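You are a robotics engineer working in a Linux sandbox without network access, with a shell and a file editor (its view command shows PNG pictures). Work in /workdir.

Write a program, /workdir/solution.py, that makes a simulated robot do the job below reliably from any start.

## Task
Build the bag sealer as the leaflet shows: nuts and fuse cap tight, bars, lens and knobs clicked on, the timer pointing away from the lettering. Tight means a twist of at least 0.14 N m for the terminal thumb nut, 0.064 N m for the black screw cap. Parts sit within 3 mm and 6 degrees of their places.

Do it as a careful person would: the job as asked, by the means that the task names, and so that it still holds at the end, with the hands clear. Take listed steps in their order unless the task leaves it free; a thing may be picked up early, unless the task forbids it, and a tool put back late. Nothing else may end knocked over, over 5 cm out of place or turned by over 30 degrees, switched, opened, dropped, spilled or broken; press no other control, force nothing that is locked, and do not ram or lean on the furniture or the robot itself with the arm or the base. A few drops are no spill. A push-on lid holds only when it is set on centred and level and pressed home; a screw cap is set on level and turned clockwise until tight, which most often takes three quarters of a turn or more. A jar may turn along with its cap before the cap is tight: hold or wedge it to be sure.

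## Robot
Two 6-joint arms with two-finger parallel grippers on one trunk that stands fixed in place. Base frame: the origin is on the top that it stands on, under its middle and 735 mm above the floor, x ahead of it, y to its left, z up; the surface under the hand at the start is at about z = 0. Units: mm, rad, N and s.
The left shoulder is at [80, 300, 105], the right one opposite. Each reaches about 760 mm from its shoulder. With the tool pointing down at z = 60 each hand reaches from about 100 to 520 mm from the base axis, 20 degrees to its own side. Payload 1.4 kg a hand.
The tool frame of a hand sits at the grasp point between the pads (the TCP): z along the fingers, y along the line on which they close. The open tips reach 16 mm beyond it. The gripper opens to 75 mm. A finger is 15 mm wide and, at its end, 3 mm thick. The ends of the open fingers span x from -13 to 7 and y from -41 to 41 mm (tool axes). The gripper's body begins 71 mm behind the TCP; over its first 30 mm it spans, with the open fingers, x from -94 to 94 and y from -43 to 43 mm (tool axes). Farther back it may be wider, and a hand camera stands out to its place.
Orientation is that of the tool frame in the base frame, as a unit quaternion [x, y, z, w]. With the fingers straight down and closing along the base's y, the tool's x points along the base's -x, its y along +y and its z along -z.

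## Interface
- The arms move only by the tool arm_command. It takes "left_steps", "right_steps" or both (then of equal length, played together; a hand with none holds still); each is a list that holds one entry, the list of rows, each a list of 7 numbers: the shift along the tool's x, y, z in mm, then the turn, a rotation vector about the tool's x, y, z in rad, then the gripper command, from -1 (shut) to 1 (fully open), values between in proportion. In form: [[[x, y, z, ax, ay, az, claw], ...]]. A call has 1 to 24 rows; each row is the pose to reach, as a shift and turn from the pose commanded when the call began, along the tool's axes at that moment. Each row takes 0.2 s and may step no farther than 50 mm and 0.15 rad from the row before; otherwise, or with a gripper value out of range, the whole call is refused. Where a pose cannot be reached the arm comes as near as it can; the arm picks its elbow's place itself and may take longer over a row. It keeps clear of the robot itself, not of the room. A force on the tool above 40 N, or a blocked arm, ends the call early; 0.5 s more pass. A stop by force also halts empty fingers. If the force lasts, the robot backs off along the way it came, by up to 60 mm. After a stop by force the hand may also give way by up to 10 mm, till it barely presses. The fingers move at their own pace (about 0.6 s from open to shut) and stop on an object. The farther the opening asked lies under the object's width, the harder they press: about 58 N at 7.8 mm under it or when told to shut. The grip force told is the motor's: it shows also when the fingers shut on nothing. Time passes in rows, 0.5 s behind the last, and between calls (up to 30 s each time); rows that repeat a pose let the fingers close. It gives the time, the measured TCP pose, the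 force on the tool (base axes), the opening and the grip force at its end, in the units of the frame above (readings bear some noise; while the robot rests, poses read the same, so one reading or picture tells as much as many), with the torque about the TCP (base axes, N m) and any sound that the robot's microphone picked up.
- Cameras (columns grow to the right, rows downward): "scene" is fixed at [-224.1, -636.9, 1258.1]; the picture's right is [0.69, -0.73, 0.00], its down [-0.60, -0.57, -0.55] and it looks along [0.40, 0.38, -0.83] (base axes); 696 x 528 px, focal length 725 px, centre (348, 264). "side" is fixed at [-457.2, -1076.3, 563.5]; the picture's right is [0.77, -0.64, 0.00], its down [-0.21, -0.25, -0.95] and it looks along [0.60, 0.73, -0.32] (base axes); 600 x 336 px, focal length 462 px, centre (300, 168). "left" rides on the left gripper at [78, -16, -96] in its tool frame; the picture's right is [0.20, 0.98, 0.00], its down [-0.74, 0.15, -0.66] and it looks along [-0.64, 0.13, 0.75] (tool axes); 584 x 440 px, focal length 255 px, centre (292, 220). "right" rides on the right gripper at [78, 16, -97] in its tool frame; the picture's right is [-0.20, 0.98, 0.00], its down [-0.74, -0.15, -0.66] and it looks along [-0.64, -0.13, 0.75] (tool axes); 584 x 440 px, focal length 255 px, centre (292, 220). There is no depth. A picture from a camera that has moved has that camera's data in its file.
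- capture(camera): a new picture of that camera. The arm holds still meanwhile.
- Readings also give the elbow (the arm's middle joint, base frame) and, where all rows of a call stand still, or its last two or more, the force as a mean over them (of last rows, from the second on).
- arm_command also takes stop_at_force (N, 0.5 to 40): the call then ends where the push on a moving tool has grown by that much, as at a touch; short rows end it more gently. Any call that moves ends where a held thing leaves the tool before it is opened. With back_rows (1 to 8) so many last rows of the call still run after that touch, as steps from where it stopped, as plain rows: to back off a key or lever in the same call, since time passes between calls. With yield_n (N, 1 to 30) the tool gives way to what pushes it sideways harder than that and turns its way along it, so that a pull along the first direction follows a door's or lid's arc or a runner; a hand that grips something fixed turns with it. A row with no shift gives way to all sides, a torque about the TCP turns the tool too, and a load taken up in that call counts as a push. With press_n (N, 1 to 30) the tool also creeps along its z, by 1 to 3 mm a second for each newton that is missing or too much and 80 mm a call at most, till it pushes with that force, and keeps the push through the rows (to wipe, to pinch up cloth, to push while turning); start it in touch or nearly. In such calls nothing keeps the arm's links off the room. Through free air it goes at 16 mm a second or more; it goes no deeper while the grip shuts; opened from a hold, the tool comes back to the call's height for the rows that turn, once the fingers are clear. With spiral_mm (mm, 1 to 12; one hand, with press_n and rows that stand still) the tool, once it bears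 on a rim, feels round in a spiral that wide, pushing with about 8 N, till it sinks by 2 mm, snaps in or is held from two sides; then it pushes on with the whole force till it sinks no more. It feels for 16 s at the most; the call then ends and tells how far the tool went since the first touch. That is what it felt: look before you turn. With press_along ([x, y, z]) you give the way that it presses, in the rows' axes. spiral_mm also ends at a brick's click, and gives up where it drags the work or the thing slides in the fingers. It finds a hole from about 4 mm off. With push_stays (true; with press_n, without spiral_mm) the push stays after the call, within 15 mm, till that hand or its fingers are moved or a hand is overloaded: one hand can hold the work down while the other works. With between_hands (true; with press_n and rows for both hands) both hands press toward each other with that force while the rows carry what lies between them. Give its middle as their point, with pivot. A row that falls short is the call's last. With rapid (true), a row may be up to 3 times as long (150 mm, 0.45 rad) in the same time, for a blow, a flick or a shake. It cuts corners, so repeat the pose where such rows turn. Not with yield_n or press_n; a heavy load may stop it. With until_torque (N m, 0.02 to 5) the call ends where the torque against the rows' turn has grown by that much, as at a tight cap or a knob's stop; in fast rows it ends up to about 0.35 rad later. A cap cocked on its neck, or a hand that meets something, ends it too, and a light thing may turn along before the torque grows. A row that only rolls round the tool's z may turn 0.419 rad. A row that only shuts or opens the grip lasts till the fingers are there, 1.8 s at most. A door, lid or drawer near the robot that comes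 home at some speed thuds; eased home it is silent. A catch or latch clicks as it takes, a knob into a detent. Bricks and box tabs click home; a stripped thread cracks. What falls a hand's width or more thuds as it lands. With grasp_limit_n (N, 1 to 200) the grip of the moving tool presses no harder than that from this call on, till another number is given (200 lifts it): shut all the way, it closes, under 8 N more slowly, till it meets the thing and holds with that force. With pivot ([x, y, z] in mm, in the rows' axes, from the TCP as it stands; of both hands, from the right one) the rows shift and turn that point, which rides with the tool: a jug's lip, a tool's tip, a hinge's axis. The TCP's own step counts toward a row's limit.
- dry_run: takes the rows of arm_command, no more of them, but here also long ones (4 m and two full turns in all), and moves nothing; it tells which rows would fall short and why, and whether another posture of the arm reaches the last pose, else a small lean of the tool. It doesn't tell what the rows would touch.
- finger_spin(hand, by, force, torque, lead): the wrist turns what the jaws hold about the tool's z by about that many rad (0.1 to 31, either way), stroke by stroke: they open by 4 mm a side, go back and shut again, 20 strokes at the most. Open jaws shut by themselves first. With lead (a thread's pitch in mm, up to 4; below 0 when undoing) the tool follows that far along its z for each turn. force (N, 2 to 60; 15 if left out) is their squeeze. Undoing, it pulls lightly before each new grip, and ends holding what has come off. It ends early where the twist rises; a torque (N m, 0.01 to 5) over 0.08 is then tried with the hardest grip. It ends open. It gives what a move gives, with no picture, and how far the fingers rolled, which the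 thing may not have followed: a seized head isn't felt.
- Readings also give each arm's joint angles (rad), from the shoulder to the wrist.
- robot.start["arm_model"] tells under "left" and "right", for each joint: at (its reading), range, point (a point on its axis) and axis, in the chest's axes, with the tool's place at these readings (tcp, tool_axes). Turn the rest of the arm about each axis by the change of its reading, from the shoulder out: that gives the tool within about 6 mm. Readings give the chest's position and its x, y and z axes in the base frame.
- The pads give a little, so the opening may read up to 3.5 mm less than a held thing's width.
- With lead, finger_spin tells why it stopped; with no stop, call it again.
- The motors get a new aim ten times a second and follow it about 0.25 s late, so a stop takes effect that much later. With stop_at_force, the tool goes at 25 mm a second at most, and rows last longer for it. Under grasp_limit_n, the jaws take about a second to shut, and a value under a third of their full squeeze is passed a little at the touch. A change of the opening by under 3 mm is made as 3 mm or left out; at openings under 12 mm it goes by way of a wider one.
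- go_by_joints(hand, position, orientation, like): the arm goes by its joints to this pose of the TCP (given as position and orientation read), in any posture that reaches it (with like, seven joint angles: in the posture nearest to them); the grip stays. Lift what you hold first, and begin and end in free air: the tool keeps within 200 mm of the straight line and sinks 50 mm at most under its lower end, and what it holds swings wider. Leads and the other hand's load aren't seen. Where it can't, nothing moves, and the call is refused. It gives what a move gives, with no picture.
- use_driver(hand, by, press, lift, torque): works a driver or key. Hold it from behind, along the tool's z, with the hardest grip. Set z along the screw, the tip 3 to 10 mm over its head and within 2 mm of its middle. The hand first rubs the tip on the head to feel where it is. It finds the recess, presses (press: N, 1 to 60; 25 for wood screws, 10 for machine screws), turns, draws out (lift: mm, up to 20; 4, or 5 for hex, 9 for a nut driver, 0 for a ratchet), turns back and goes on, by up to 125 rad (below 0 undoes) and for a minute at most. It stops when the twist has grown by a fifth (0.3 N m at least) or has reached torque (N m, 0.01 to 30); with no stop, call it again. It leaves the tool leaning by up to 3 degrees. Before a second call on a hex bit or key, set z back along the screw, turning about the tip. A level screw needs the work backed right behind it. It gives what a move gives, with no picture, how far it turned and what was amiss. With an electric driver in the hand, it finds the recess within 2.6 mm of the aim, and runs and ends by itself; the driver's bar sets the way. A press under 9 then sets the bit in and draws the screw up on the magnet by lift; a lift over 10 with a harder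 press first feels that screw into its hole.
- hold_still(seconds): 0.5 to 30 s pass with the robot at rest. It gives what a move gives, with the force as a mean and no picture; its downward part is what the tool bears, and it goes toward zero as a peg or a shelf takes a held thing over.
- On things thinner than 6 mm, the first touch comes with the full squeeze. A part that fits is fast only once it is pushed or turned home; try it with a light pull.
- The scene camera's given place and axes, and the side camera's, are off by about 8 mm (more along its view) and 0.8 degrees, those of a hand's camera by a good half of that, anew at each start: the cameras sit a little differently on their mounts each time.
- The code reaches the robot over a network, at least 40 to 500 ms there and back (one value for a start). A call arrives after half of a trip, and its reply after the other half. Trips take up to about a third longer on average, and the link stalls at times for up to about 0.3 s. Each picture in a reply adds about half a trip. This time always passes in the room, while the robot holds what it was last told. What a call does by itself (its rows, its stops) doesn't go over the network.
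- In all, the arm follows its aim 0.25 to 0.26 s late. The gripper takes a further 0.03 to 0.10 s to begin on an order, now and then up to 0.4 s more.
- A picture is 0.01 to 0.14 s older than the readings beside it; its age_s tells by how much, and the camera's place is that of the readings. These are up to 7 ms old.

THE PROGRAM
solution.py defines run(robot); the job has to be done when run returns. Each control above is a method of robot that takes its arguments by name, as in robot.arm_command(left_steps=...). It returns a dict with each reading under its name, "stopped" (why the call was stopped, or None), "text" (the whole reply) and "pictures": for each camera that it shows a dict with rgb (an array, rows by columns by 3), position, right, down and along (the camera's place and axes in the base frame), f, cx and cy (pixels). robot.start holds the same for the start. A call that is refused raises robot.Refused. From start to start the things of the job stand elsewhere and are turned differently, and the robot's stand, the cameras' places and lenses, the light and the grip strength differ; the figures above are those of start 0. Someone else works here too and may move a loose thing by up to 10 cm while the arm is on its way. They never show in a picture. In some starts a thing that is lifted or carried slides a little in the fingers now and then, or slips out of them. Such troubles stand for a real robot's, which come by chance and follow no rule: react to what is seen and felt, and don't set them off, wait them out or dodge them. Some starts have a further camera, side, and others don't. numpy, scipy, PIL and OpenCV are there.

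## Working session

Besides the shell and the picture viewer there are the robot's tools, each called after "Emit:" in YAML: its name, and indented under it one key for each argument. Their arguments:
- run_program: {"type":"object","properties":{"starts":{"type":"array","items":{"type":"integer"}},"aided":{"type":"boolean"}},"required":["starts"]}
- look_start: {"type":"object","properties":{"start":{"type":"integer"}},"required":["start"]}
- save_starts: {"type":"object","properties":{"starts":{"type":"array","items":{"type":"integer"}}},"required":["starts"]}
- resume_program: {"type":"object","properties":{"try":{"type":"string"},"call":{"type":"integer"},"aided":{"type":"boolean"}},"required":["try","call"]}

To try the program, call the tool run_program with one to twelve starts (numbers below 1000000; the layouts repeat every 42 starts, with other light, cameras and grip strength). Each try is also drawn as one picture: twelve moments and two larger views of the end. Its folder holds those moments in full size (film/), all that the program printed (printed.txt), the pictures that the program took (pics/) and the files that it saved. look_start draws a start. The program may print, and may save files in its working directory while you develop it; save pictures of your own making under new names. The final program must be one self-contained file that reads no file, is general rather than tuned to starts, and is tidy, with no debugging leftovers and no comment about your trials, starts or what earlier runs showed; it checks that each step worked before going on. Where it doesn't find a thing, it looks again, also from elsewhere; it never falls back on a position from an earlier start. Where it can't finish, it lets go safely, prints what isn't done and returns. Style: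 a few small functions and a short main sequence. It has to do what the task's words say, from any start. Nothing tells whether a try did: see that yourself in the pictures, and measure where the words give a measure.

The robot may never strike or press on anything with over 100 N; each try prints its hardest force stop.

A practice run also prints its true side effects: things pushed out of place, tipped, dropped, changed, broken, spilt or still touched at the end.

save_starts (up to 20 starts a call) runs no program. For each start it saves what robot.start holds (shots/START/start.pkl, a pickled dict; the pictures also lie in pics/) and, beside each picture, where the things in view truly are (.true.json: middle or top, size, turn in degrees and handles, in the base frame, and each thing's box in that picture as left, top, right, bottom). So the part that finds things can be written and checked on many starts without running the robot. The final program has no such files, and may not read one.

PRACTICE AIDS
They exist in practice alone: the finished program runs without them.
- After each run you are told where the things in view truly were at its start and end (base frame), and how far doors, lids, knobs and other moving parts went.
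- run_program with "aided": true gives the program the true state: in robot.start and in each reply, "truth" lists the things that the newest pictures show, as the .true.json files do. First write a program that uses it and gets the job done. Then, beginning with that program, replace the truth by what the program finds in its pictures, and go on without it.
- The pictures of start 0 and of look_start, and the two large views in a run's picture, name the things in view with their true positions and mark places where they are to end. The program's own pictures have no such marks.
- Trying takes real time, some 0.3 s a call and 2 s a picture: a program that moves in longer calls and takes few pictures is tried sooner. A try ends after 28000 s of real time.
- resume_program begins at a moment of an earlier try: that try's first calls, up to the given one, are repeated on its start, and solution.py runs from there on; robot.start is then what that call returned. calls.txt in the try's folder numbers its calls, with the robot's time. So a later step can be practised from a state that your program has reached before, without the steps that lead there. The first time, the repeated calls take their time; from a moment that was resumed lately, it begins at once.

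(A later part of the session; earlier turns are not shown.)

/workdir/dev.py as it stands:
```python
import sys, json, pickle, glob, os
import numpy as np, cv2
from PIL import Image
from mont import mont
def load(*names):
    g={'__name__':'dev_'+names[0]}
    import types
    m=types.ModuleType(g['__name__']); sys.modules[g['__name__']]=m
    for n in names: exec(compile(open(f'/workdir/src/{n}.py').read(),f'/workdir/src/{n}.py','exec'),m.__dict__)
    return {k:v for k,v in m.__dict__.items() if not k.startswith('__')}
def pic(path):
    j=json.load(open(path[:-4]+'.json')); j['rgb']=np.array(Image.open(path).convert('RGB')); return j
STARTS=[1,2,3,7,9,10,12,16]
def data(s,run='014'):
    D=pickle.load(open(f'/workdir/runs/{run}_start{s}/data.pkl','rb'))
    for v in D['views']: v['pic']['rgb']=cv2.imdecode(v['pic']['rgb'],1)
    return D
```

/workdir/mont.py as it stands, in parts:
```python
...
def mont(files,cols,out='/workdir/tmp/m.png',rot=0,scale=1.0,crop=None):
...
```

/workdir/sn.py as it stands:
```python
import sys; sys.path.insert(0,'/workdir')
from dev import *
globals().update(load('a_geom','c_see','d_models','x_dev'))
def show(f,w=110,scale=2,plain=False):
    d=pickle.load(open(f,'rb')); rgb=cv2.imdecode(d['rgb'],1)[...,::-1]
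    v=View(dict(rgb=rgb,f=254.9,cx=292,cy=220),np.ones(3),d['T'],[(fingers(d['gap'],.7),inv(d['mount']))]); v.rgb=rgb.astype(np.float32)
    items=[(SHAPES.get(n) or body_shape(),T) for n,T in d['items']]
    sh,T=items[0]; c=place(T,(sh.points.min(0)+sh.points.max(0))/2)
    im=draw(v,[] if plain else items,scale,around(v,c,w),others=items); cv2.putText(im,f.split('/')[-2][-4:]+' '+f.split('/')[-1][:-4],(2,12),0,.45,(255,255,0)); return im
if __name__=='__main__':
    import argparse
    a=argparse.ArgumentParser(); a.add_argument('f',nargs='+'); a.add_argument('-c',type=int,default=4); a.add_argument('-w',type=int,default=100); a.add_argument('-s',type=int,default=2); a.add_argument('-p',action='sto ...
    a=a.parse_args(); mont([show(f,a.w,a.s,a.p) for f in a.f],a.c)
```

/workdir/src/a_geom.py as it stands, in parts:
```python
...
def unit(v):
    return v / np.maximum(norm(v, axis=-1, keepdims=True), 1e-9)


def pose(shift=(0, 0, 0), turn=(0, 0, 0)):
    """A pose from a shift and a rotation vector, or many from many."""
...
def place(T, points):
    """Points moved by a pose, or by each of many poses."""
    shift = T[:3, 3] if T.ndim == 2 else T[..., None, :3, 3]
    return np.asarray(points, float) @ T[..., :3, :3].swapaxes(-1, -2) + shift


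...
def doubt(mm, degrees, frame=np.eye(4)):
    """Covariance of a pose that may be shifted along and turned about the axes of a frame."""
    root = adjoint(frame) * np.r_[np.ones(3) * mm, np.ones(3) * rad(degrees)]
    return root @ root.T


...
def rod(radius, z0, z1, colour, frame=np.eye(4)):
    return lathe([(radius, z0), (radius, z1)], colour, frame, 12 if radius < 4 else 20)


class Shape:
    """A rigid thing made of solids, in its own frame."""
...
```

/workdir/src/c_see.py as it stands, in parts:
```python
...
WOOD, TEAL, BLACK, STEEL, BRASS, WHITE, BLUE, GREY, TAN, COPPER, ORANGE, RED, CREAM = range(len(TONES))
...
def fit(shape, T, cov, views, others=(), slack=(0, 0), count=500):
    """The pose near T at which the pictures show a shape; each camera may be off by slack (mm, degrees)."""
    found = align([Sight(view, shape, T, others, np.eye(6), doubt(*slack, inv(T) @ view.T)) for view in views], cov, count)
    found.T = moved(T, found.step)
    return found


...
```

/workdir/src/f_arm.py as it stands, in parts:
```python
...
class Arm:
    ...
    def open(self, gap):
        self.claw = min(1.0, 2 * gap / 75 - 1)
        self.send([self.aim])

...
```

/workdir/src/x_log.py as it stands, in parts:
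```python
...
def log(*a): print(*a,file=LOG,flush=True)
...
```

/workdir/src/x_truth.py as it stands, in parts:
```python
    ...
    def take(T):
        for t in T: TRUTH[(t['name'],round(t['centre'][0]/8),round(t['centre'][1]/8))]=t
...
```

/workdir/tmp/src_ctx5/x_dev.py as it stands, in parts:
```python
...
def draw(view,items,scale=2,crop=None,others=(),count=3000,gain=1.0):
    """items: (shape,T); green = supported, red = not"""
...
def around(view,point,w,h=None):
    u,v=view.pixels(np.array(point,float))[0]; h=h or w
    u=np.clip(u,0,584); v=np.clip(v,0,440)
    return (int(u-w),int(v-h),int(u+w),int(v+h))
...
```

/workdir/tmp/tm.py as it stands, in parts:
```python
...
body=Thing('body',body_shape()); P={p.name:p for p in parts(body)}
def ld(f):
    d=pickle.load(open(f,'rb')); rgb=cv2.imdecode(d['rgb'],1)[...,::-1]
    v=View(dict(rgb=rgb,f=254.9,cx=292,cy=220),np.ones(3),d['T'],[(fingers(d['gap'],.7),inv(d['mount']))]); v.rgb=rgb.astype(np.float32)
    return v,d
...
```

View /workdir/tmp/m.png

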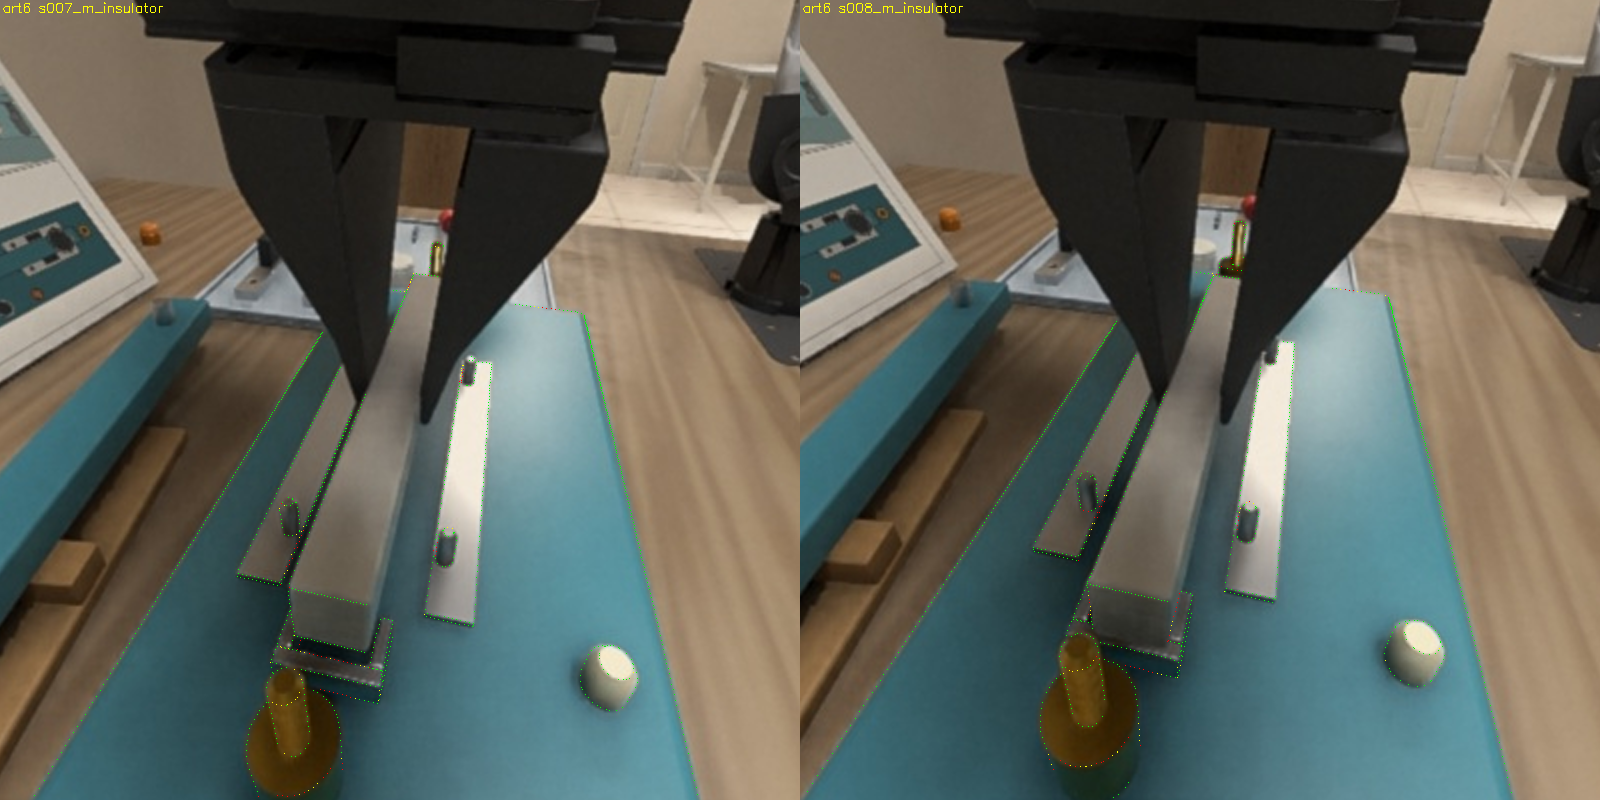

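```bash
cd /workdir && cat > pk.sh <<'E'
#!/bin/bash
# pk.sh run start part : pecks of a part
awk -v p="$3" '/^==/{on=($2==p)} on && /^plan|lined|looked|TRUE|TROUBLE|SLID|bedded/' runs/$1_start$2/log.txt | sed -E 's/array|np.float64//g; s/ +/ /g; s/\[ /[/g; s/-0\. /0 /g; s/\. / /g; s/ F \[.*//; s/ TRUE [a-z]+/ T/; s/[()]//g; s/ take.*contact//' | awk '/lined|^plan|TROUBLE/{printf "\n"} {printf "%s |",$0} END{print ""}' | cut -c1-${4:-200}
E
chmod +x pk.sh; ./pk.sh 025 0 insulator; ./pk.sh 025 0 cover; ./pk.sh 025 8 cover; ./pk.sh 025 6 spring;  ./pk.sh 025 7 spring; ./pk.sh 025 6 cap; ./pk.sh 025 10 knob
```

```text
plan insulator left [0 0 10.5] tilt -15.0 inset 11 |
 lined [0.6 0 10.5] tilt 0.7 yaw -0.0 | looked [-2.5 -0.4 2.4] tilt 2.7 yaw -0.2 | T [-2.2, -0.9, 4 ], 3, -180.0 |
 lined [-0.1 0 10.6] tilt 0.5 yaw -0.1 | SLID 0.67 [0 0.1 -0.2 0.8 4.2 -0.2] | SLID 0.67 [0.2 0 -0.5 0.8 4.3 -0.3] | looked [-3.6 -0.7 2.8] tilt 2.8 yaw 0.3 | T [-3.3, -1.8, 4 ], 3, -180.0 |
 lined [2.6 0.7 22 ] tilt 2.1 yaw 0.0 | looked [0.1 0 -0.1] tilt 0.2 yaw 0.1 | T [-0.1, -0.2, 1 ], 1, -180.0 | T [-0.1, -0.2, 0 ], 0, -180.0 | T [-0.1, -0.2, 0 ], 0, -180.0 |

plan cover left [0 0 13.5] tilt -22.5 inset 11 |
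 lined [0.1 0 22.9] tilt 1.0 yaw 0.1 | looked [-3.8 -0.5 5.9] tilt 1.8 yaw -0.4 | T [-3.2, -0.8, 6 ], 2, -180.0 |
 lined [0.3 0.2 21.4] tilt 1.5 yaw -0.1 | looked [-1 -0.5 0.3] tilt 1.6 yaw -0.6 | T [-1 , -0.1, 0 ], 0, -180.0 | T [-1 , -0.1, 0 ], 0, -180.0 | T [-1 , -0.1, 0 ], 0, -180.0 |

plan cover left [0 0 13.5] tilt -7.5 inset 7 |
 lined [0.3 0.4 22.8] tilt 1.3 yaw 0.1 | looked [-1.2 -0.8 3.2] tilt 3.3 yaw -0.3 | T [-1.1, 0 , 4.1], 4, -180.0 |
 lined [0.1 0.5 22.4] tilt 0.5 yaw 0.0 | SLID 0.68 [0.2 0 -1 -0.4 7.6 -0.1] | looked [-2.2 0.4 3.3] tilt 3.8 yaw 0.1 | T [-2.1, 0.3, 4.1], 4, -180.0 |
 lined [0.3 -0.2 22.8] tilt 0.1 yaw -0.2 | looked [-0.5 0.1 0 ] tilt 0.3 yaw -0.0 | T [-0.1, -0.3, 0.1], 0, -180.0 | T [-0.1, -0.3, 0.1], 0, -180.0 | T [-0.1, -0.3, 0.1], 0, -180.0 |

plan spring left [0 0 31] tilt 7.5 inset 7 | SLID 0.56 [-0.6 0.2 -3.4 0.5 -1.5 0 ] |
 lined [-0.3 -0.1 21.7] tilt 1.2 | looked [-1.5 0.2 14 ] tilt 0.9 | T [3.2, -2.2, 17.5], 1, -71.99999999999999 |
 lined [-0.1 0 22 ] tilt 0.5 | looked [-2.6 1.2 14.3] tilt 3.2 | T [2.2, -2.2, 18.5], 1, -72.99999999999999 |
 lined [-0.1 -0.5 21.9] tilt 0.2 | looked [2.1 0.1 -2.7] tilt 1.6 | T [0.2, -1.2, 1.5], 1, -71.99999999999999 | T [-0.8, -0.1, 0.5], 0, -71.99999999999999 | T [-0.8, -0.1, 0.5], 0, -71.99999999999999 

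plan spring left [0 0 31] tilt -7.5 inset 7 |
TROUBLE the fingers did not get round the spring |
plan spring left [0 0 31] tilt 7.5 inset 7 |
 lined [0.3 0.7 24.1] tilt 1.3 | looked [0.4 0.2 6.8] tilt 2.3 | T [1.3, -2.4, 19.5], 8, -30.0 |
 lined [-0.5 0.1 23.5] tilt 0.3 | looked [-1.2 0 6.9] tilt 1.1 | T [1.3, -3.4, 19.5], 9, -30.0 |
 lined [-0.1 0.7 23.3] tilt 0.3 | SLID 0.51 [1.2 0 -2.4 -1.5 -5.5 -0.2] | looked [0.5 -1.3 8.1] tilt 2.7 | T [2.3, -1.4, 18.5], 6, -31.0 |
 lined [-0.2 0.3 24.3] tilt 1.2 | looked [0.2 -0.5 7.6] tilt 0.5 | T [1.3, -1.4, 18.5], 8, -30.0 |
 lined [-0.4 0.3 23.8] tilt 0.6 | looked [-0.9 0.8 7 ] tilt 0.5 | T [0.3, -2.3, 18.5], 7, -30.0 |
 lined [-0.2 0.6 23.5] tilt 0.5 | looked [-1.5 -2.3 6.9] tilt 2.0 | T [1.3, -1.4, 18.5], 4, -30.0 |
TROUBLE the spring does not go in |
plan spring left [0 0 31] tilt -22.5 inset 7 |
 lined [0.5 -0.4 23.7] tilt 0.6 | looked [1.8 -0.1 14.7] tilt 2.2 | T [2.4, 1.6, 17.5], 1, -119.0 |
 lined [0.5 -0.2 20.8] tilt 1.9 | looked [0.1 -0.3 14.9] tilt 0.4 | T [3.5, 2.6, 18.5], 1, -119.0 |
 lined [0 -0.2 24.4] tilt 0.5 | looked [0.2 -0.2 14.9] tilt 1.4 | T [2.5, 2.6, 18.5], 1, -119.0 |
 lined [0.7 -0.2 22.5] tilt 1.5 | looked [-1 -0.5 15 ] tilt 0.6 | T [3.5, 2.6, 18.5], 1, -119.0 |
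 lined [0.4 -0.1 23 ] tilt 0.8 | looked [3.2 1 -1.3] tilt 1.1 | T [1.4, 0.6, 1.5], 0, -119.0 | T [1.4, 0.6, 0.5], 0, -119.0 | T [1.4, 0.6, 0.5], 0, -119.0 |

plan cap right [0 0 20] tilt -15.0 inset 7 |
 lined [0.3 0 29.8] tilt 1.4 | looked [-2.2 0.2 14.8] tilt 2.0 | T [2.4, 0.7, 14.9], 2, 139.0 |
 lined [0.5 0 32.2] tilt 0.8 | looked [0 1 3.7] tilt 1.8 | T [0.3, -0.3, 3.9], 0, 139.0 | T [0.3, -0.3, 3.9], 0, 139.0 | T [0.3, -0.3, 3.9], 0, 139.0 | T [0.3, -0.3, 0.9], 0, 139.0 |

plan knob right [0 0 26] tilt -22.5 inset 7 |
 lined [-1.7 -0.8 17.3] tilt 0.9 | looked [-0.4 -0.3 12.6] tilt 1.3 | T [-3.9, 1.4, 15.5], 10, 60.0 |
 lined [-1.6 -0.9 16.7] tilt 1.1 | looked [-2.3 1 3.2] tilt 0.1 | T [-1.7, -0.4, 7.4], 10, 60.0 | T [-1.3, -3.5, 3.4], 9, 61.0 |
```

```bash
cd /workdir && ls runs/025_start6/*spring* runs/025_start7/*spring* | sed 's/.*start//' | tr '\n' ' ' | cut -c1-900; python3 sn.py $(ls runs/025_start6/*_p_spring.pkl | tail -3) $(ls runs/025_start6/*_m_spring.pkl | sed -n '1p;4p') $(ls runs/025_start7/*_p_spring.pkl | sed -n '1p;3p;6p') $(ls runs/025_start7/*_m_spring.pkl | sed -n '1p;4p') -w 52 -s 3 -c 5
```

```text
6/s138_p_spring.pkl 6/s139_p_spring.pkl 6/s140_p_spring.pkl 6/s141_m_spring.pkl 6/s142_m_spring.pkl 6/s143_m_spring.pkl 6/s144_m_spring.pkl 6/s145_m_spring.pkl 6/s146_m_spring.pkl 6/s147_m_spring.pkl 6/s148_m_spring.pkl 6/s149_m_spring.pkl 6/s150_m_spring.pkl 6/s151_m_spring.pkl 6/s152_m_spring.pkl 6/s153_m_spring.pkl 6/s154_m_spring.pkl 6/s155_m_spring.pkl 6/s156_r_spring.pkl 7/s078_p_spring.pkl 7/s079_p_spring.pkl 7/s080_p_spring.pkl 7/s081_p_spring.pkl 7/s082_p_spring.pkl 7/s083_p_spring.pkl 7/s084_m_spring.pkl 7/s085_m_spring.pkl 7/s086_m_spring.pkl 7/s087_m_spring.pkl 7/s088_m_spring.pkl 7/s089_m_spring.pkl 7/s090_m_spring.pkl 7/s091_m_spring.pkl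 7/s092_m_spring.pkl 7/s093_m_spring.pkl 7/s094_m_spring.pkl 7/s095_m_spring.pkl 7/s096_m_spring.pkl 7/s097_m_spring.pkl 7/s098_m_spring.pkl 7/s099_m_spring.pkl 7/s100_m_spring.pkl 7/s101_m_spring.pkl 7/s102_m_spring.pkl 7/s103_m_spring.pkl 
```

View /workdir/tmp/m.png

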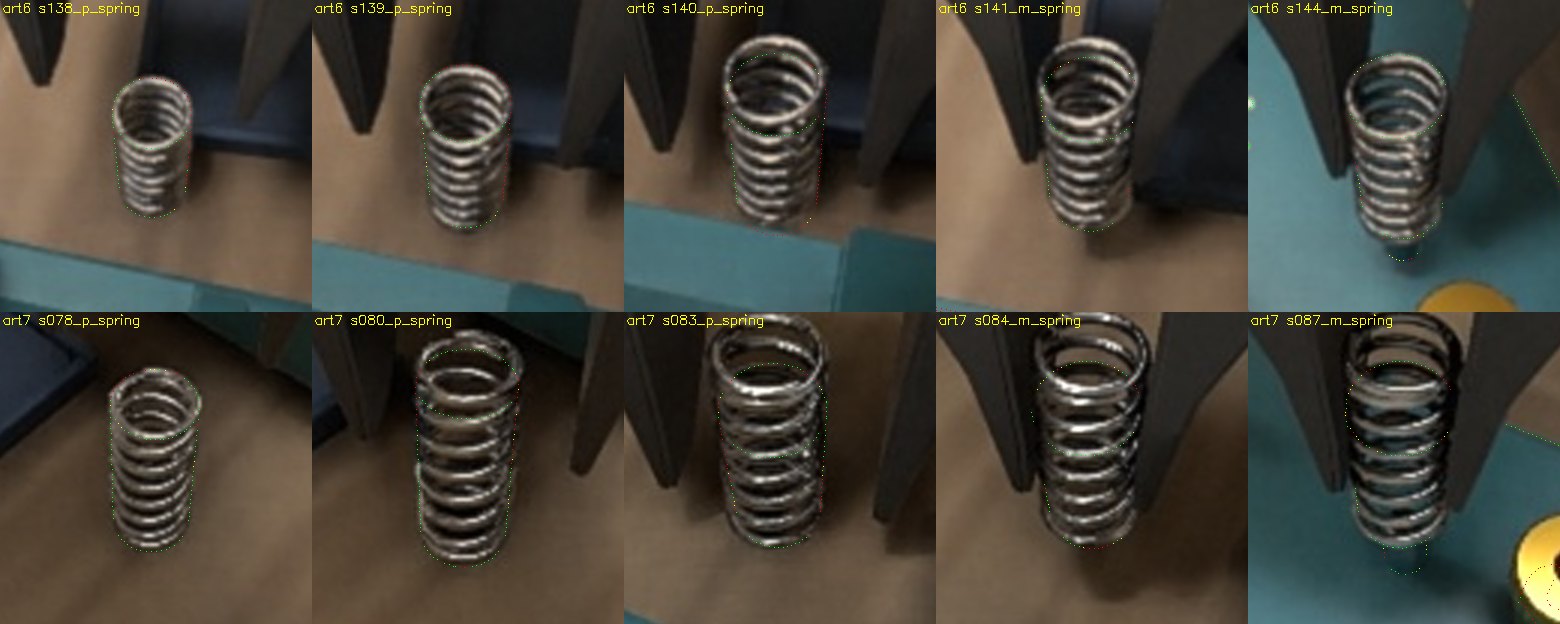

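```bash
cd /workdir && for s in 0 2 3 4 5 6 7 8 9 10; do awk -v s=$s '/^plan/{p=$2; a=$3} /see h0/{sub(/.*see h0 /,""); sub(/ miss.*/,""); gsub(/ +/," "); if (p=="spring"||p=="fuse") print s,p,a,$0}' runs/025_start$s/log.txt; grep -m1 "RES spring" runs/025_start$s/log.txt; done | sed -E 's/\[ /[/g; s/ +/ /g' | cut -c1-120; cat > tmp/t2.py <<'E'
import re,glob,numpy as np,collections
R=collections.defaultdict(list)
for f in glob.glob('/workdir/runs/025_start*/log.txt'):
    for l in open(f):
        if l.startswith('plan'): p=l.split()[1]
        m=re.match(r' +see h0 \[(.*?)\] \[(.*?)\]',l)
        if m: R[p].append(np.array(m[2].split(),float))
for p,v in R.items(): v=np.array(v); print(p,len(v),v.mean(0).round(1),v.std(0).round(1),abs(v).max(0)[:3])
E
python3 tmp/t2.py
```

```text
0 spring left [67.4 64.8 65.6] [1. -0.1 -0.2 -0.1 -0.5 -0. ]
0 fuse right [63.4 61.2 54. ] [-0.8 0.2 1.8 0.2 0. -0. ]
RES spring [182.5 240.4 20. ] [7.5 0.4 -1. ] tilt 0/0 True
RES spring [271.2 234.4 26. ] [12.2 -1.6 -1. ] tilt 0/0 True
3 spring left [66. 64.5 52.5] [1.8 3.9 -1.5 1.2 0.6 0. ]
3 fuse left [35.8 43.1 40. ] [-4.1 3.1 -0.8 -0.2 -0.1 0.1]
RES spring [137.9 412.2 20. ] [-1.1 6.2 -1. ] tilt 0/0 True
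4 spring left [75.7 73.8 72.4] [1.3 0.3 0.9 0.3 -0.8 0. ]
4 fuse right [60.6 56.2 55.1] [-0.6 0.6 -1.3 0.3 -0.1 0. ]
RES spring [293.3 201.9 26. ] [8.3 3.9 -1. ] tilt 0/0 True
RES spring [134.7 349.8 20. ] [-7.3 2.8 -1. ] tilt 0/0 True
6 spring left [57.1 55.1 40.6] [3.1 0.3 -5.1 -0.3 -0.2 -0.1]
6 fuse right [56.5 52.8 53.2] [1.3 -1.1 -1.2 0.1 0. -0.1]
RES spring [296.5 271.4 20. ] [11.5 -4.6 -1. ] tilt 0/0 True
7 spring left [63.8 67.1 60.5] [5.3 1.9 -6.3 0.5 -1.2 0. ]
7 spring left [51.1 46.9 51.3] [10.1 6.7 -4.3 4. -9.4 0. ]
7 spring left [63.7 59.8 49.5] [4.9 -2.3 -3.6 0.6 0.7 -0. ]
7 fuse right [52.5 54.4 56.5] [-1.2 0.5 -0.2 -0.3 -0. -0. ]
7 fuse left [55.4 56.7 55.2] [4.3 -0.4 -0.8 -0.1 -1.5 0. ]
RES spring [205.9 353.3 20. ] [-3.1 2.3 -1. ] tilt 0/0 True
8 spring left [66.6 57.8 57.8] [1.2 0.9 1.3 0.5 -0.2 0.1]
8 fuse right [56.5 53.9 45.9] [-0.5 0.6 -0.4 0.3 -0.1 0. ]
RES spring [226.7 305.3 26. ] [10.7 -5.7 -1. ] tilt 0/0 True
RES spring [191.9 323. 20. ] [-8.1 1. -1. ] tilt 0/0 True
10 spring left [69.3 69.4 54.2] [0.9 0.6 0.6 0.9 0.1 -0. ]
10 fuse right [55.9 54.3 50.5] [0.3 0.6 0.3 -0.1 -0. 0. ]
RES spring [211.3 229.7 20. ] [5.3 -4.3 -1. ] tilt 0/0 True
insulator 12 [ 1.8  0.3 -0.6 -0.4 -0.8 -0. ] [1.5 0.8 0.7 0.1 0.3 0.2] [5.7 1.8 1.5]
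strip 10 [ 0.9  0.1  1.   0.  -0.1  0.1] [0.9 1.  1.7 0.1 0.8 0.3] [2.3 1.8 4.7]
nut 20 [-0.7  0.   0.3 -0.2  0.2 -0. ] [1.8 1.  0.8 0.5 0.7 0. ] [3.9 1.8 2.4]
cover 10 [ 1.   0.3  1.  -0.1 -0.2  0.1] [0.8 1.6 0.4 0.4 0.2 0.1] [2.2 3.  1.5]
bar 24 [ 0.1  0.3  0.  -0.4 -0.3 -0.3] [1.5 1.8 2.  1.2 1.  0.9] [3.7 4.3 7.5]
spring 9 [ 3.3  1.4 -2.   0.8 -1.2  0. ] [2.9 2.4 2.7 1.2 3.  0. ] [10.1  6.7  6.3]
fuse 8 [-0.2  0.5 -0.3  0.  -0.2  0. ] [2.2 1.1 0.9 0.2 0.5 0. ] [4.3 3.1 1.8]
timer 7 [-0.1 -0.1 -0.8 -0.2 -0.2  0.2] [1.6 2.1 0.4 0.3 0.3 1.2] [2.5 4.6 1.5]
lens 9 [ 0.2  0.1 -0.   0.   0.3  0. ] [1.7 2.6 2.3 0.5 0.6 0. ] [3.3 5.7 6. ]
cap 11 [ 1.   0.4 -0.  -0.3 -0.5  0. ] [1.6 1.4 3.3 1.1 2.4 0. ] [3.4 3.4 9.5]
lever 13 [-0.4  0.  -0.7  0.  -0.2 -0.5] [1.1 2.1 3.7 0.8 0.6 1.1] [ 2.   3.2 10.8]
pin 4 [-0.2  0.6 -1.4 -0.1  0.3  0. ] [0.6 0.5 0.9 0.5 0.3 0. ] [0.9 1.1 2.1]
knob 4 [-0.2  0.1 -1.5 -0.1  0.1 -0. ] [1.5 1.1 0.7 0.1 0.2 0.1] [2.3 1.7 2. ]
```

```bash
cd /workdir && cat tmp/tm.py | head -20; sed -n 90,152p src/a_geom.py; cat dev.py | head -40; grep -n "def draw" -A16 src/x_dev.py
```

```text
import sys; sys.path.insert(0,'/workdir')
from dev import *
import time
globals().update(load('a_geom','b_kin','c_see','d_models','e_cal','f_arm','g_plan','h_cell','i_find'))
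np.set_printoptions(suppress=True,precision=1,linewidth=200)
body=Thing('body',body_shape()); P={p.name:p for p in parts(body)}
def ld(f):
    d=pickle.load(open(f,'rb')); rgb=cv2.imdecode(d['rgb'],1)[...,::-1]
    v=View(dict(rgb=rgb,f=254.9,cx=292,cy=220),np.ones(3),d['T'],[(fingers(d['gap'],.7),inv(d['mount']))]); v.rgb=rgb.astype(np.float32)
    return v,d
if __name__=='__main__':
  p=P['timer']
  for s in range(4):
    for f in sorted(glob.glob(f'runs/023_start{s}/s*_timer.pkl')):
        v,d=ld(f); T=d['items'][0][1]; t=time.time()
        F=fit(p.shape,T,doubt((2,2,2),(1,1,.01),pose(p.middle)),[v],[(body.shape,d['items'][1][1])] if len(d['items'])>1 else [])
        U=pointed(p,F.T,[v]); print(s,f[-16:],'%.2f'%F.support,F.step[:3],'yaw %.0f'%np.degrees(twist(inv(T)@U)[5]),'%.2fs'%(time.time()-t))
        in_face = abs(self.normals @ offsets.swapaxes(1, 2)) < 0.01
        self.broad = (in_face & (norm(np.cross(offsets, unit(b - a)[:, None]), axis=2) > 9)[:, None]).any(2)


def box(xs, ys, zs, colour, fillet=0.0, frame=np.eye(4)):
    corners = np.array(list(itertools.product(xs, ys, zs)), float)
    if fillet:
        out = np.sign(corners - corners.mean(0))
        ball = unit(np.array([d for d in itertools.product((0, 1), repeat=3) if any(d)], float))
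        corners = (corners[:, None] + fillet * out[:, None] * (ball - 1)).reshape(-1, 3)
    return Solid(place(frame, corners), colour)


def lathe(profile, colour, frame=np.eye(4), sides=20):
    """A solid of revolution about the frame's z, from (radius, z) pairs."""
    a = np.arange(sides) * 2 * np.pi / sides
    grow = 1 + (np.pi / sides) ** 2 / 3
    rings = [np.c_[grow * r * np.cos(a), grow * r * np.sin(a), np.full(sides, z)] for r, z in profile]
    return Solid(place(frame, np.vstack(rings)), colour)


def rod(radius, z0, z1, colour, frame=np.eye(4)):
    return lathe([(radius, z0), (radius, z1)], colour, frame, 12 if radius < 4 else 20)


class Shape:
    """A rigid thing made of solids, in its own frame."""

    def __init__(self, solids):
        self.solids = solids
        self.points = np.vstack([s.points for s in solids])
        first = np.cumsum([0] + [len(s.points) for s in solids])
        self.ends = np.vstack([s.ends + k for s, k in zip(solids, first)])
        self.normals = np.vstack([s.normals for s in solids])
        self.broad = np.vstack([s.broad for s in solids])
        self.owner = np.concatenate([np.full(len(s.ends), k) for k, s in enumerate(solids)])
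        self.colours = np.array([s.colour for s in solids])
        self.crease = (self.normals[:, 0] * self.normals[:, 1]).sum(1) < 0.6
        self.lo = np.array([s.points.min(0) for s in solids])
        self.hi = np.array([s.points.max(0) for s in solids])

    def cast(self, eye, targets):
        """Where the rays from eye first hit (1 is at the target), and which solid."""
        rays = targets - eye
        first, hit = np.full(len(rays), np.inf), np.full(len(rays), -1)
        slope = 1 / np.where(np.abs(rays) < 1e-9, 1e-9, rays)
        a, b = (self.lo - eye)[:, None] * slope, (self.hi - eye)[:, None] * slope
        near = np.minimum(a, b).max(2) <= np.maximum(a, b).min(2)
        for k in np.flatnonzero(near.any(1)):
            planes, i = self.solids[k].planes, np.flatnonzero(near[k])
            rate = rays[i] @ planes[:, :3].T
            t = -(planes[:, :3] @ eye + planes[:, 3]) / np.where(np.abs(rate) < 1e-9, 1e-9, rate)
            enter = np.where(rate < -1e-9, t, -np.inf).max(1)
            good = (enter <= np.where(rate >= -1e-9, t, np.inf).min(1)) & (enter > 0) & (enter < first[i])
            first[i[good]], hit[i[good]] = enter[good], k
        return first, hit

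    def sample(self, spacing):
        """Points along the edges."""
        a, b = self.points[self.ends.T]
        counts = np.ceil(norm(b - a, axis=1) / spacing).astype(int) + 1
        points = np.vstack([np.linspace(p, q, n) for p, q, n in zip(a, b, counts)])
        return points[np.unique(np.round(points * 2 / spacing), axis=0, return_index=True)[1]]
import sys, json, pickle, glob, os
import numpy as np, cv2
from PIL import Image
from mont import mont
def load(*names):
    g={'__name__':'dev_'+names[0]}
    import types
    m=types.ModuleType(g['__name__']); sys.modules[g['__name__']]=m
    for n in names: exec(compile(open(f'/workdir/src/{n}.py').read(),f'/workdir/src/{n}.py','exec'),m.__dict__)
    return {k:v for k,v in m.__dict__.items() if not k.startswith('__')}
def pic(path):
    j=json.load(open(path[:-4]+'.json')); j['rgb']=np.array(Image.open(path).convert('RGB')); return j
STARTS=[1,2,3,7,9,10,12,16]
def data(s,run='014'):
    D=pickle.load(open(f'/workdir/runs/{run}_start{s}/data.pkl','rb'))
    for v in D['views']: v['pic']['rgb']=cv2.imdecode(v['pic']['rgb'],1)
    return D
3:def draw(view,items,scale=2,crop=None,others=(),count=3000,gain=1.0):
4-    """items: (shape,T); green = supported, red = not"""
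5-    im=cv2.resize(np.clip(view.rgb*gain,0,255).astype(np.uint8),None,fx=scale,fy=scale,interpolation=cv2.INTER_CUBIC)
6-    for shape,T in items:
7-        e=Edges(view,shape,T,list(others),3,count)
8-        if not len(e.points): continue
9-        w=e.pull(np.zeros(len(e.points)),.8)[1]
10-        for (u,v),k in zip(view.pixels(e.points)[0],w):
11-            x,y=int(round((u+.5)*scale-.5)),int(round((v+.5)*scale-.5)); im[y:y+1+(scale>3),x:x+1+(scale>3)]=(0,255,0) if k>.5 else (255,255,0) if k>.25 else (255,0,0)
12-    if crop is not None:
13-        x0,y0,x1,y1=[int(c*scale) for c in crop]
14-        im=np.pad(im,((900,900),(900,900),(0,0)))[y0+900:y1+900,x0+900:x1+900]
15-    return np.ascontiguousarray(im[::-1,::-1])
16-def around(view,point,w,h=None):
17-    u,v=view.pixels(np.array(point,float))[0]; h=h or w
18-    u=np.clip(u,0,584); v=np.clip(v,0,440)
19-    return (int(u-w),int(v-h),int(u+w),int(v+h))
```

```bash
cd /workdir && cat > tmp/t3.py <<'E'
from tm import *
import copy
G=load('a_geom','c_see','d_models','x_dev'); draw,around=G['draw'],G['around']
p=P['spring']; os.chdir('/workdir')
fs=[]
for s in (0,3,4,6,7,8,10):
    a=sorted(glob.glob(f'runs/025_start{s}/s*_p_spring.pkl')); b=sorted(glob.glob(f'runs/025_start{s}/s*_m_spring.pkl'))
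    fs+=[a[0],a[2],b[0],b[2]]
def closed(v,r):
    v=copy.copy(v); v.rgb=cv2.morphologyEx(v.rgb,cv2.MORPH_CLOSE,cv2.getStructuringElement(cv2.MORPH_ELLIPSE,(2*r+1,)*2)); return v
plain=Shape([rod(8.4,.5,40.5,STEEL)]); plain.crease[:]=False
ims=[]; out={}
for f in fs:
    v,d=ld(f); T=d['items'][0][1]; others=[(body.shape,d['items'][1][1])] if len(d['items'])>1 else []
    los=unit(place(T,p.middle)-v.T[:3,3]); line=f[-22:-4]
    for name,sh,vv in (('base',p.shape,v),('nocrease',plain,v),('close5',plain,closed(v,5)),('close7',plain,closed(v,7))):
        R=[]
        for sft in (-8*los,-4*los,0*los,4*los,3*Z,-3*Z):
            F=fit(sh,pose(sft)@T,doubt((3,3,2),(.5,.5,.01),pose(p.middle)),[vv],others,count=300); R.append(np.r_[(place(F.T,p.middle)-place(T,p.middle))@los,F.support*100])
            if name=='close7' and (len(R)==1 or F.support>best.support): best=F
        R=np.array(R); line+=' | %s %4.1f +-%.1f s%.0f'%(name,np.median(R[:,0]),R[:,0].std(),np.median(R[:,1])); out.setdefault(name,[]).append(R[:,0].std())
    print(line)
    vv=closed(v,7); ims.append(draw(vv,[(plain,best.T)],2,around(v,place(T,p.middle),56),others=others))
print({k:np.mean(v).round(2) for k,v in out.items()})
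mont(ims,7)
E
cd tmp && python3 t3.py
```

```text
art0/s092_p_spring | base -0.1 +-1.5 s63 | nocrease -0.1 +-1.4 s62 | close5  0.2 +-3.2 s40 | close7 -0.4 +-4.1 s27
art0/s094_p_spring | base  1.9 +-1.4 s60 | nocrease  1.5 +-1.7 s60 | close5 -1.0 +-1.0 s31 | close7 -1.6 +-3.4 s23
art0/s095_m_spring | base  0.0 +-1.6 s55 | nocrease  0.0 +-1.0 s57 | close5 -0.9 +-3.3 s35 | close7  2.1 +-4.0 s34
art0/s097_m_spring | base  0.3 +-0.6 s59 | nocrease  0.2 +-0.6 s58 | close5 -1.1 +-0.7 s46 | close7 -1.8 +-1.3 s40
art3/s077_p_spring | base -0.9 +-2.0 s66 | nocrease  0.3 +-2.6 s66 | close5  1.7 +-1.9 s53 | close7  2.2 +-2.1 s52
art3/s079_p_spring | base  0.7 +-2.1 s48 | nocrease -0.1 +-3.1 s45 | close5  0.9 +-0.9 s50 | close7  1.5 +-1.3 s48
art3/s080_m_spring | base -0.2 +-1.0 s61 | nocrease  0.2 +-1.1 s59 | close5  1.2 +-1.1 s51 | close7  1.5 +-1.5 s50
art3/s082_m_spring | base  0.5 +-1.4 s56 | nocrease  0.2 +-1.1 s54 | close5  0.1 +-1.1 s55 | close7  0.5 +-0.9 s52
art4/s075_p_spring | base -1.2 +-4.4 s24 | nocrease -0.4 +-4.5 s18 | close5 -0.6 +-3.9 s7 | close7  0.1 +-4.4 s4
art4/s077_p_spring | base 10.6 +-3.8 s27 | nocrease  1.7 +-5.4 s19 | close5  0.4 +-4.9 s6 | close7 -0.5 +-3.9 s6
art4/s078_m_spring | base  1.9 +-5.3 s27 | nocrease  2.2 +-4.6 s23 | close5  0.2 +-3.5 s16 | close7 -0.1 +-3.7 s9
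art4/s080_m_spring | base  5.4 +-5.5 s56 | nocrease  4.7 +-5.4 s57 | close5  0.7 +-0.5 s53 | close7  0.7 +-0.8 s54
art6/s138_p_spring | base -0.3 +-3.7 s45 | nocrease -0.5 +-4.6 s38 | close5  0.4 +-3.9 s37 | close7 -0.1 +-3.6 s36
art6/s140_p_spring | base  1.8 +-5.7 s39 | nocrease  2.1 +-5.8 s35 | close5  2.3 +-5.3 s26 | close7  0.4 +-3.5 s29
art6/s141_m_spring | base  0.9 +-2.3 s59 | nocrease  1.4 +-1.4 s55 | close5 -4.3 +-3.9 s43 | close7 -3.7 +-4.2 s40
art6/s143_m_spring | base -0.1 +-2.0 s65 | nocrease -1.3 +-2.1 s65 | close5  0.2 +-1.2 s63 | close7  0.5 +-1.2 s60
art7/s078_p_spring | base  1.2 +-3.1 s60 | nocrease  1.2 +-2.5 s62 | close5  3.1 +-2.0 s49 | close7  2.9 +-2.0 s49
art7/s080_p_spring | base  1.6 +-1.8 s59 | nocrease  2.7 +-2.2 s57 | close5  2.6 +-2.4 s43 | close7  3.7 +-2.1 s41
art7/s084_m_spring | base  0.8 +-3.5 s55 | nocrease  1.6 +-5.1 s50 | close5 -2.6 +-4.3 s35 | close7  1.7 +-4.5 s38
art7/s086_m_spring | base  0.7 +-4.3 s56 | nocrease  0.0 +-4.3 s54 | close5 -1.4 +-5.8 s28 | close7 -1.4 +-5.7 s26
art8/s084_p_spring | base  0.0 +-5.0 s28 | nocrease -1.2 +-4.2 s22 | close5 -1.2 +-3.9 s21 | close7 -1.0 +-4.0 s21
art8/s086_p_spring | base  9.7 +-5.6 s37 | nocrease  9.3 +-3.3 s30 | close5 -1.4 +-3.8 s22 | close7 -1.5 +-4.7 s21
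art8/s087_m_spring | base  7.2 +-4.7 s40 | nocrease  5.9 +-2.5 s35 | close5 -0.6 +-4.2 s22 | close7 -0.8 +-4.1 s21
art8/s089_m_spring | base  0.5 +-1.1 s60 | nocrease  0.7 +-1.0 s58 | close5 -0.0 +-0.9 s51 | close7  0.6 +-0.9 s51
rt10/s088_p_spring | base -0.2 +-1.6 s70 | nocrease  0.2 +-2.0 s70 | close5  1.8 +-1.6 s72 | close7  2.0 +-1.7 s72
rt10/s090_p_spring | base -0.6 +-1.0 s52 | nocrease  0.1 +-1.8 s49 | close5  2.8 +-1.2 s63 | close7  2.7 +-1.1 s65
rt10/s091_m_spring | base -0.0 +-0.7 s60 | nocrease -0.0 +-0.9 s59 | close5  1.0 +-1.1 s54 | close7  1.1 +-1.2 s53
rt10/s093_m_spring | base  0.1 +-0.9 s60 | nocrease  0.3 +-2.6 s58 | close5 -0.7 +-4.0 s47 | close7  2.3 +-4.1 s43
{'base': np.float64(2.77), 'nocrease': np.float64(2.83), 'close5': np.float64(2.7), 'close7': np.float64(2.86)}
```

View /workdir/tmp/m.png

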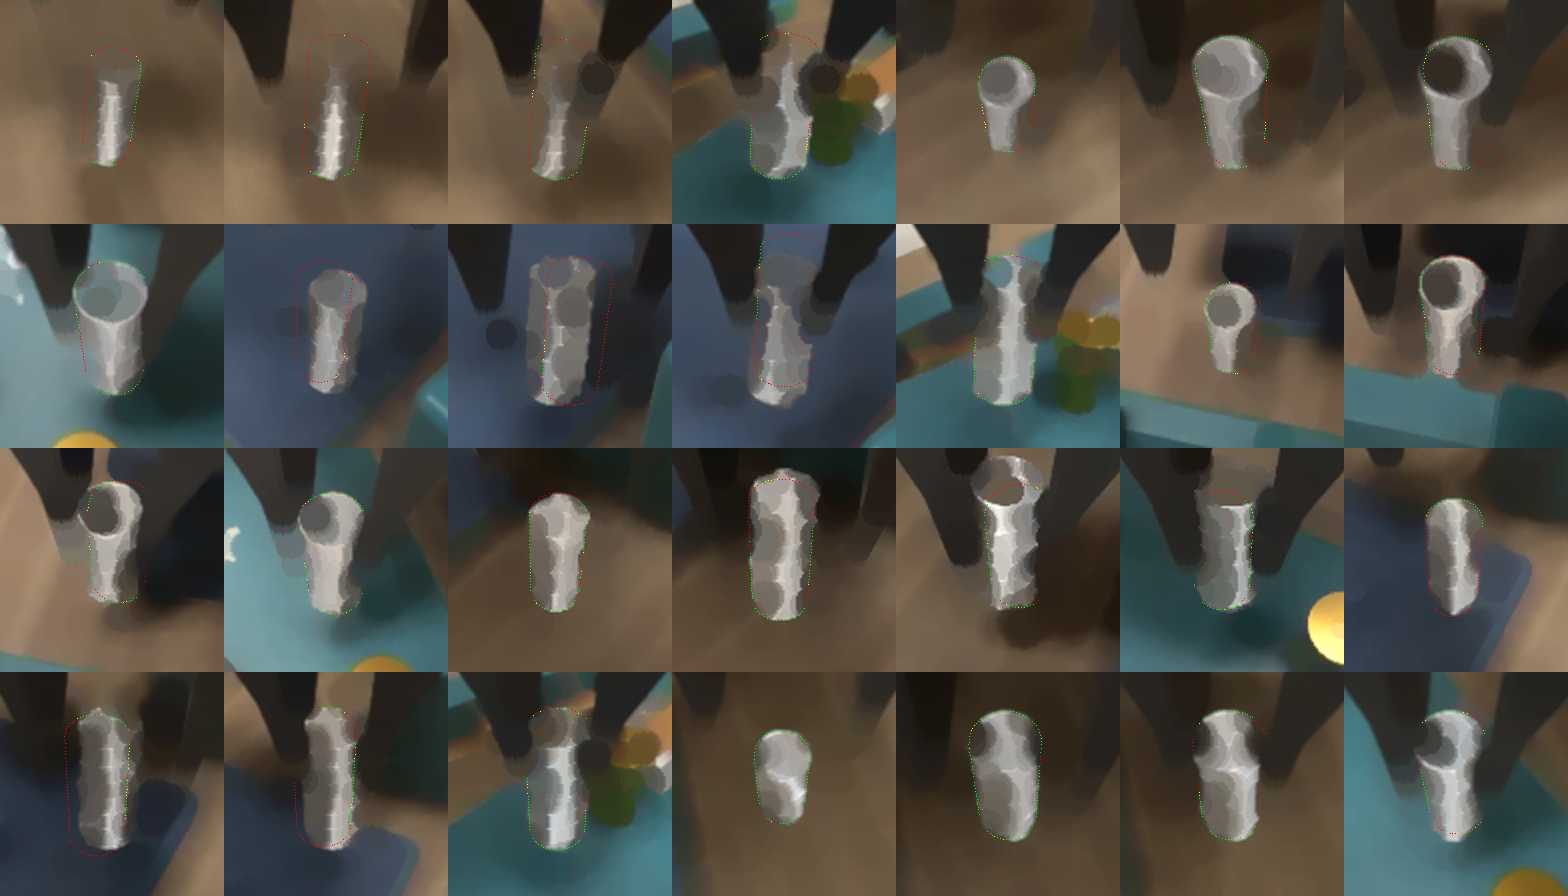

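```bash
cd /workdir && cat > tmp/t4.py <<'E'
import re,glob,numpy as np,collections,sys
np.set_printoptions(precision=1,suppress=True,linewidth=200)
R=collections.defaultdict(list); D=collections.defaultdict(list)
num=lambda s:np.array(re.findall(r'-?\d+\.?\d*(?:e-?\d+)?',s),float)
for f in sorted(sum([glob.glob(f'/workdir/runs/{r}_start*/log.txt') for r in sys.argv[1:]],[])):
    look=None; s=f.split('start')[1].split('/')[0]
    for l in open(f):
        if l.startswith('plan'): p,a=l.split()[1:3]
        if l.startswith('  lined'): lined=num(l.split('tilt')[0])
        if l.startswith('  looked'): look=num(l.split('tilt')[0])
        if l.startswith('  TRUE') and look is not None and 'None' not in l:
            T=num(l.split('[')[1].split(']')[0]); R[p,a].append(np.r_[int(s),look-T]); look=None
for (p,a),v in sorted(R.items()):
    v=np.array(v); per=np.array([np.r_[s,v[v[:,0]==s,1:].mean(0)] for s in sorted(set(v[:,0]))])
    print(p,a,len(per),'z',per[:,3], ('x',per[:,1]) if p in('insulator','cover','lever','bar','strip') else '')
E
python3 tmp/t4.py 025 | sed 's/array//' | cut -c1-220
```

```text
bar left 1 z [-1.] ('x', ([-0.3]))
bar right 9 z [-0.7 -0.5 -1.2 -0.7  0.5 -0.5 -1.2 -0.7  0.4] ('x', ([-1.2, -1.6,  0.2, -0.3, -0.6, -0.1,  0.5, -1. , -0.1]))
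cap left 3 z [1.3 0.3 0.3] 
cap right 5 z [ 2.2  2.8 -0.1  1.4 -0.3] 
cover left 10 z [ 0.1 -0.3 -0.1  0.3  0.7  0.4 -0.4 -0.6 -0.6  0.3] ('x', ([-0.3,  0.3,  0. , -0.8,  0. ,  0.8,  1.3, -0.2, -0.3,  0.2]))
fuse left 2 z [-0.2  2.2] 
fuse right 6 z [ 0.4 -2.7 -0.3 -0.3 -0.8  0. ] 
insulator left 10 z [-1.3 -1.3 -1.8 -1.5 -0.3 -1.5 -1.2 -1.1 -1.3 -0.6] ('x', ([-0.1,  1.1,  0.6,  0.4, -0.6,  1.6, -0.6, -0.1, -0.1,  0.1]))
knob right 4 z [-2.5  3.  -2.2 -3.6] 
lens right 7 z [ 0.1  0.4  0.6  0.3  0.6  0.1 -0.8] 
lever left 5 z [ 4.9  1.8 11.2  4.2  6.9] ('x', ([2.5, 0.6, 0.6, 0.8, 1.2]))
lever right 2 z [ 0.1 -0.9] ('x', ([-0.3,  1. ]))
nut left 10 z [-0.4 -0.4 -1.3 -0.3 -0.7 -0.5 -0.9 -0.7 -1.2 -0.7] 
pin right 4 z [1.5 0.8 0.5 0.3] 
spring left 7 z [-1.2 -4.3  0.4 -4.  -7.8 -0.3 -1.6] 
strip left 10 z [-0.6 -1.4 -1.8 -0.2 -0.4 -1.6  0.4 -0.2  1.3 -0.3] ('x', ([ 0.6,  0.9,  0.7,  0.6,  0. ,  0.9, -0.6, -1.2,  0.5, -0.1]))
timer left 1 z [-1.2] 
timer right 6 z [-0.5 -0.9  1.2 -0.2 -0.5 -1.1] 
```

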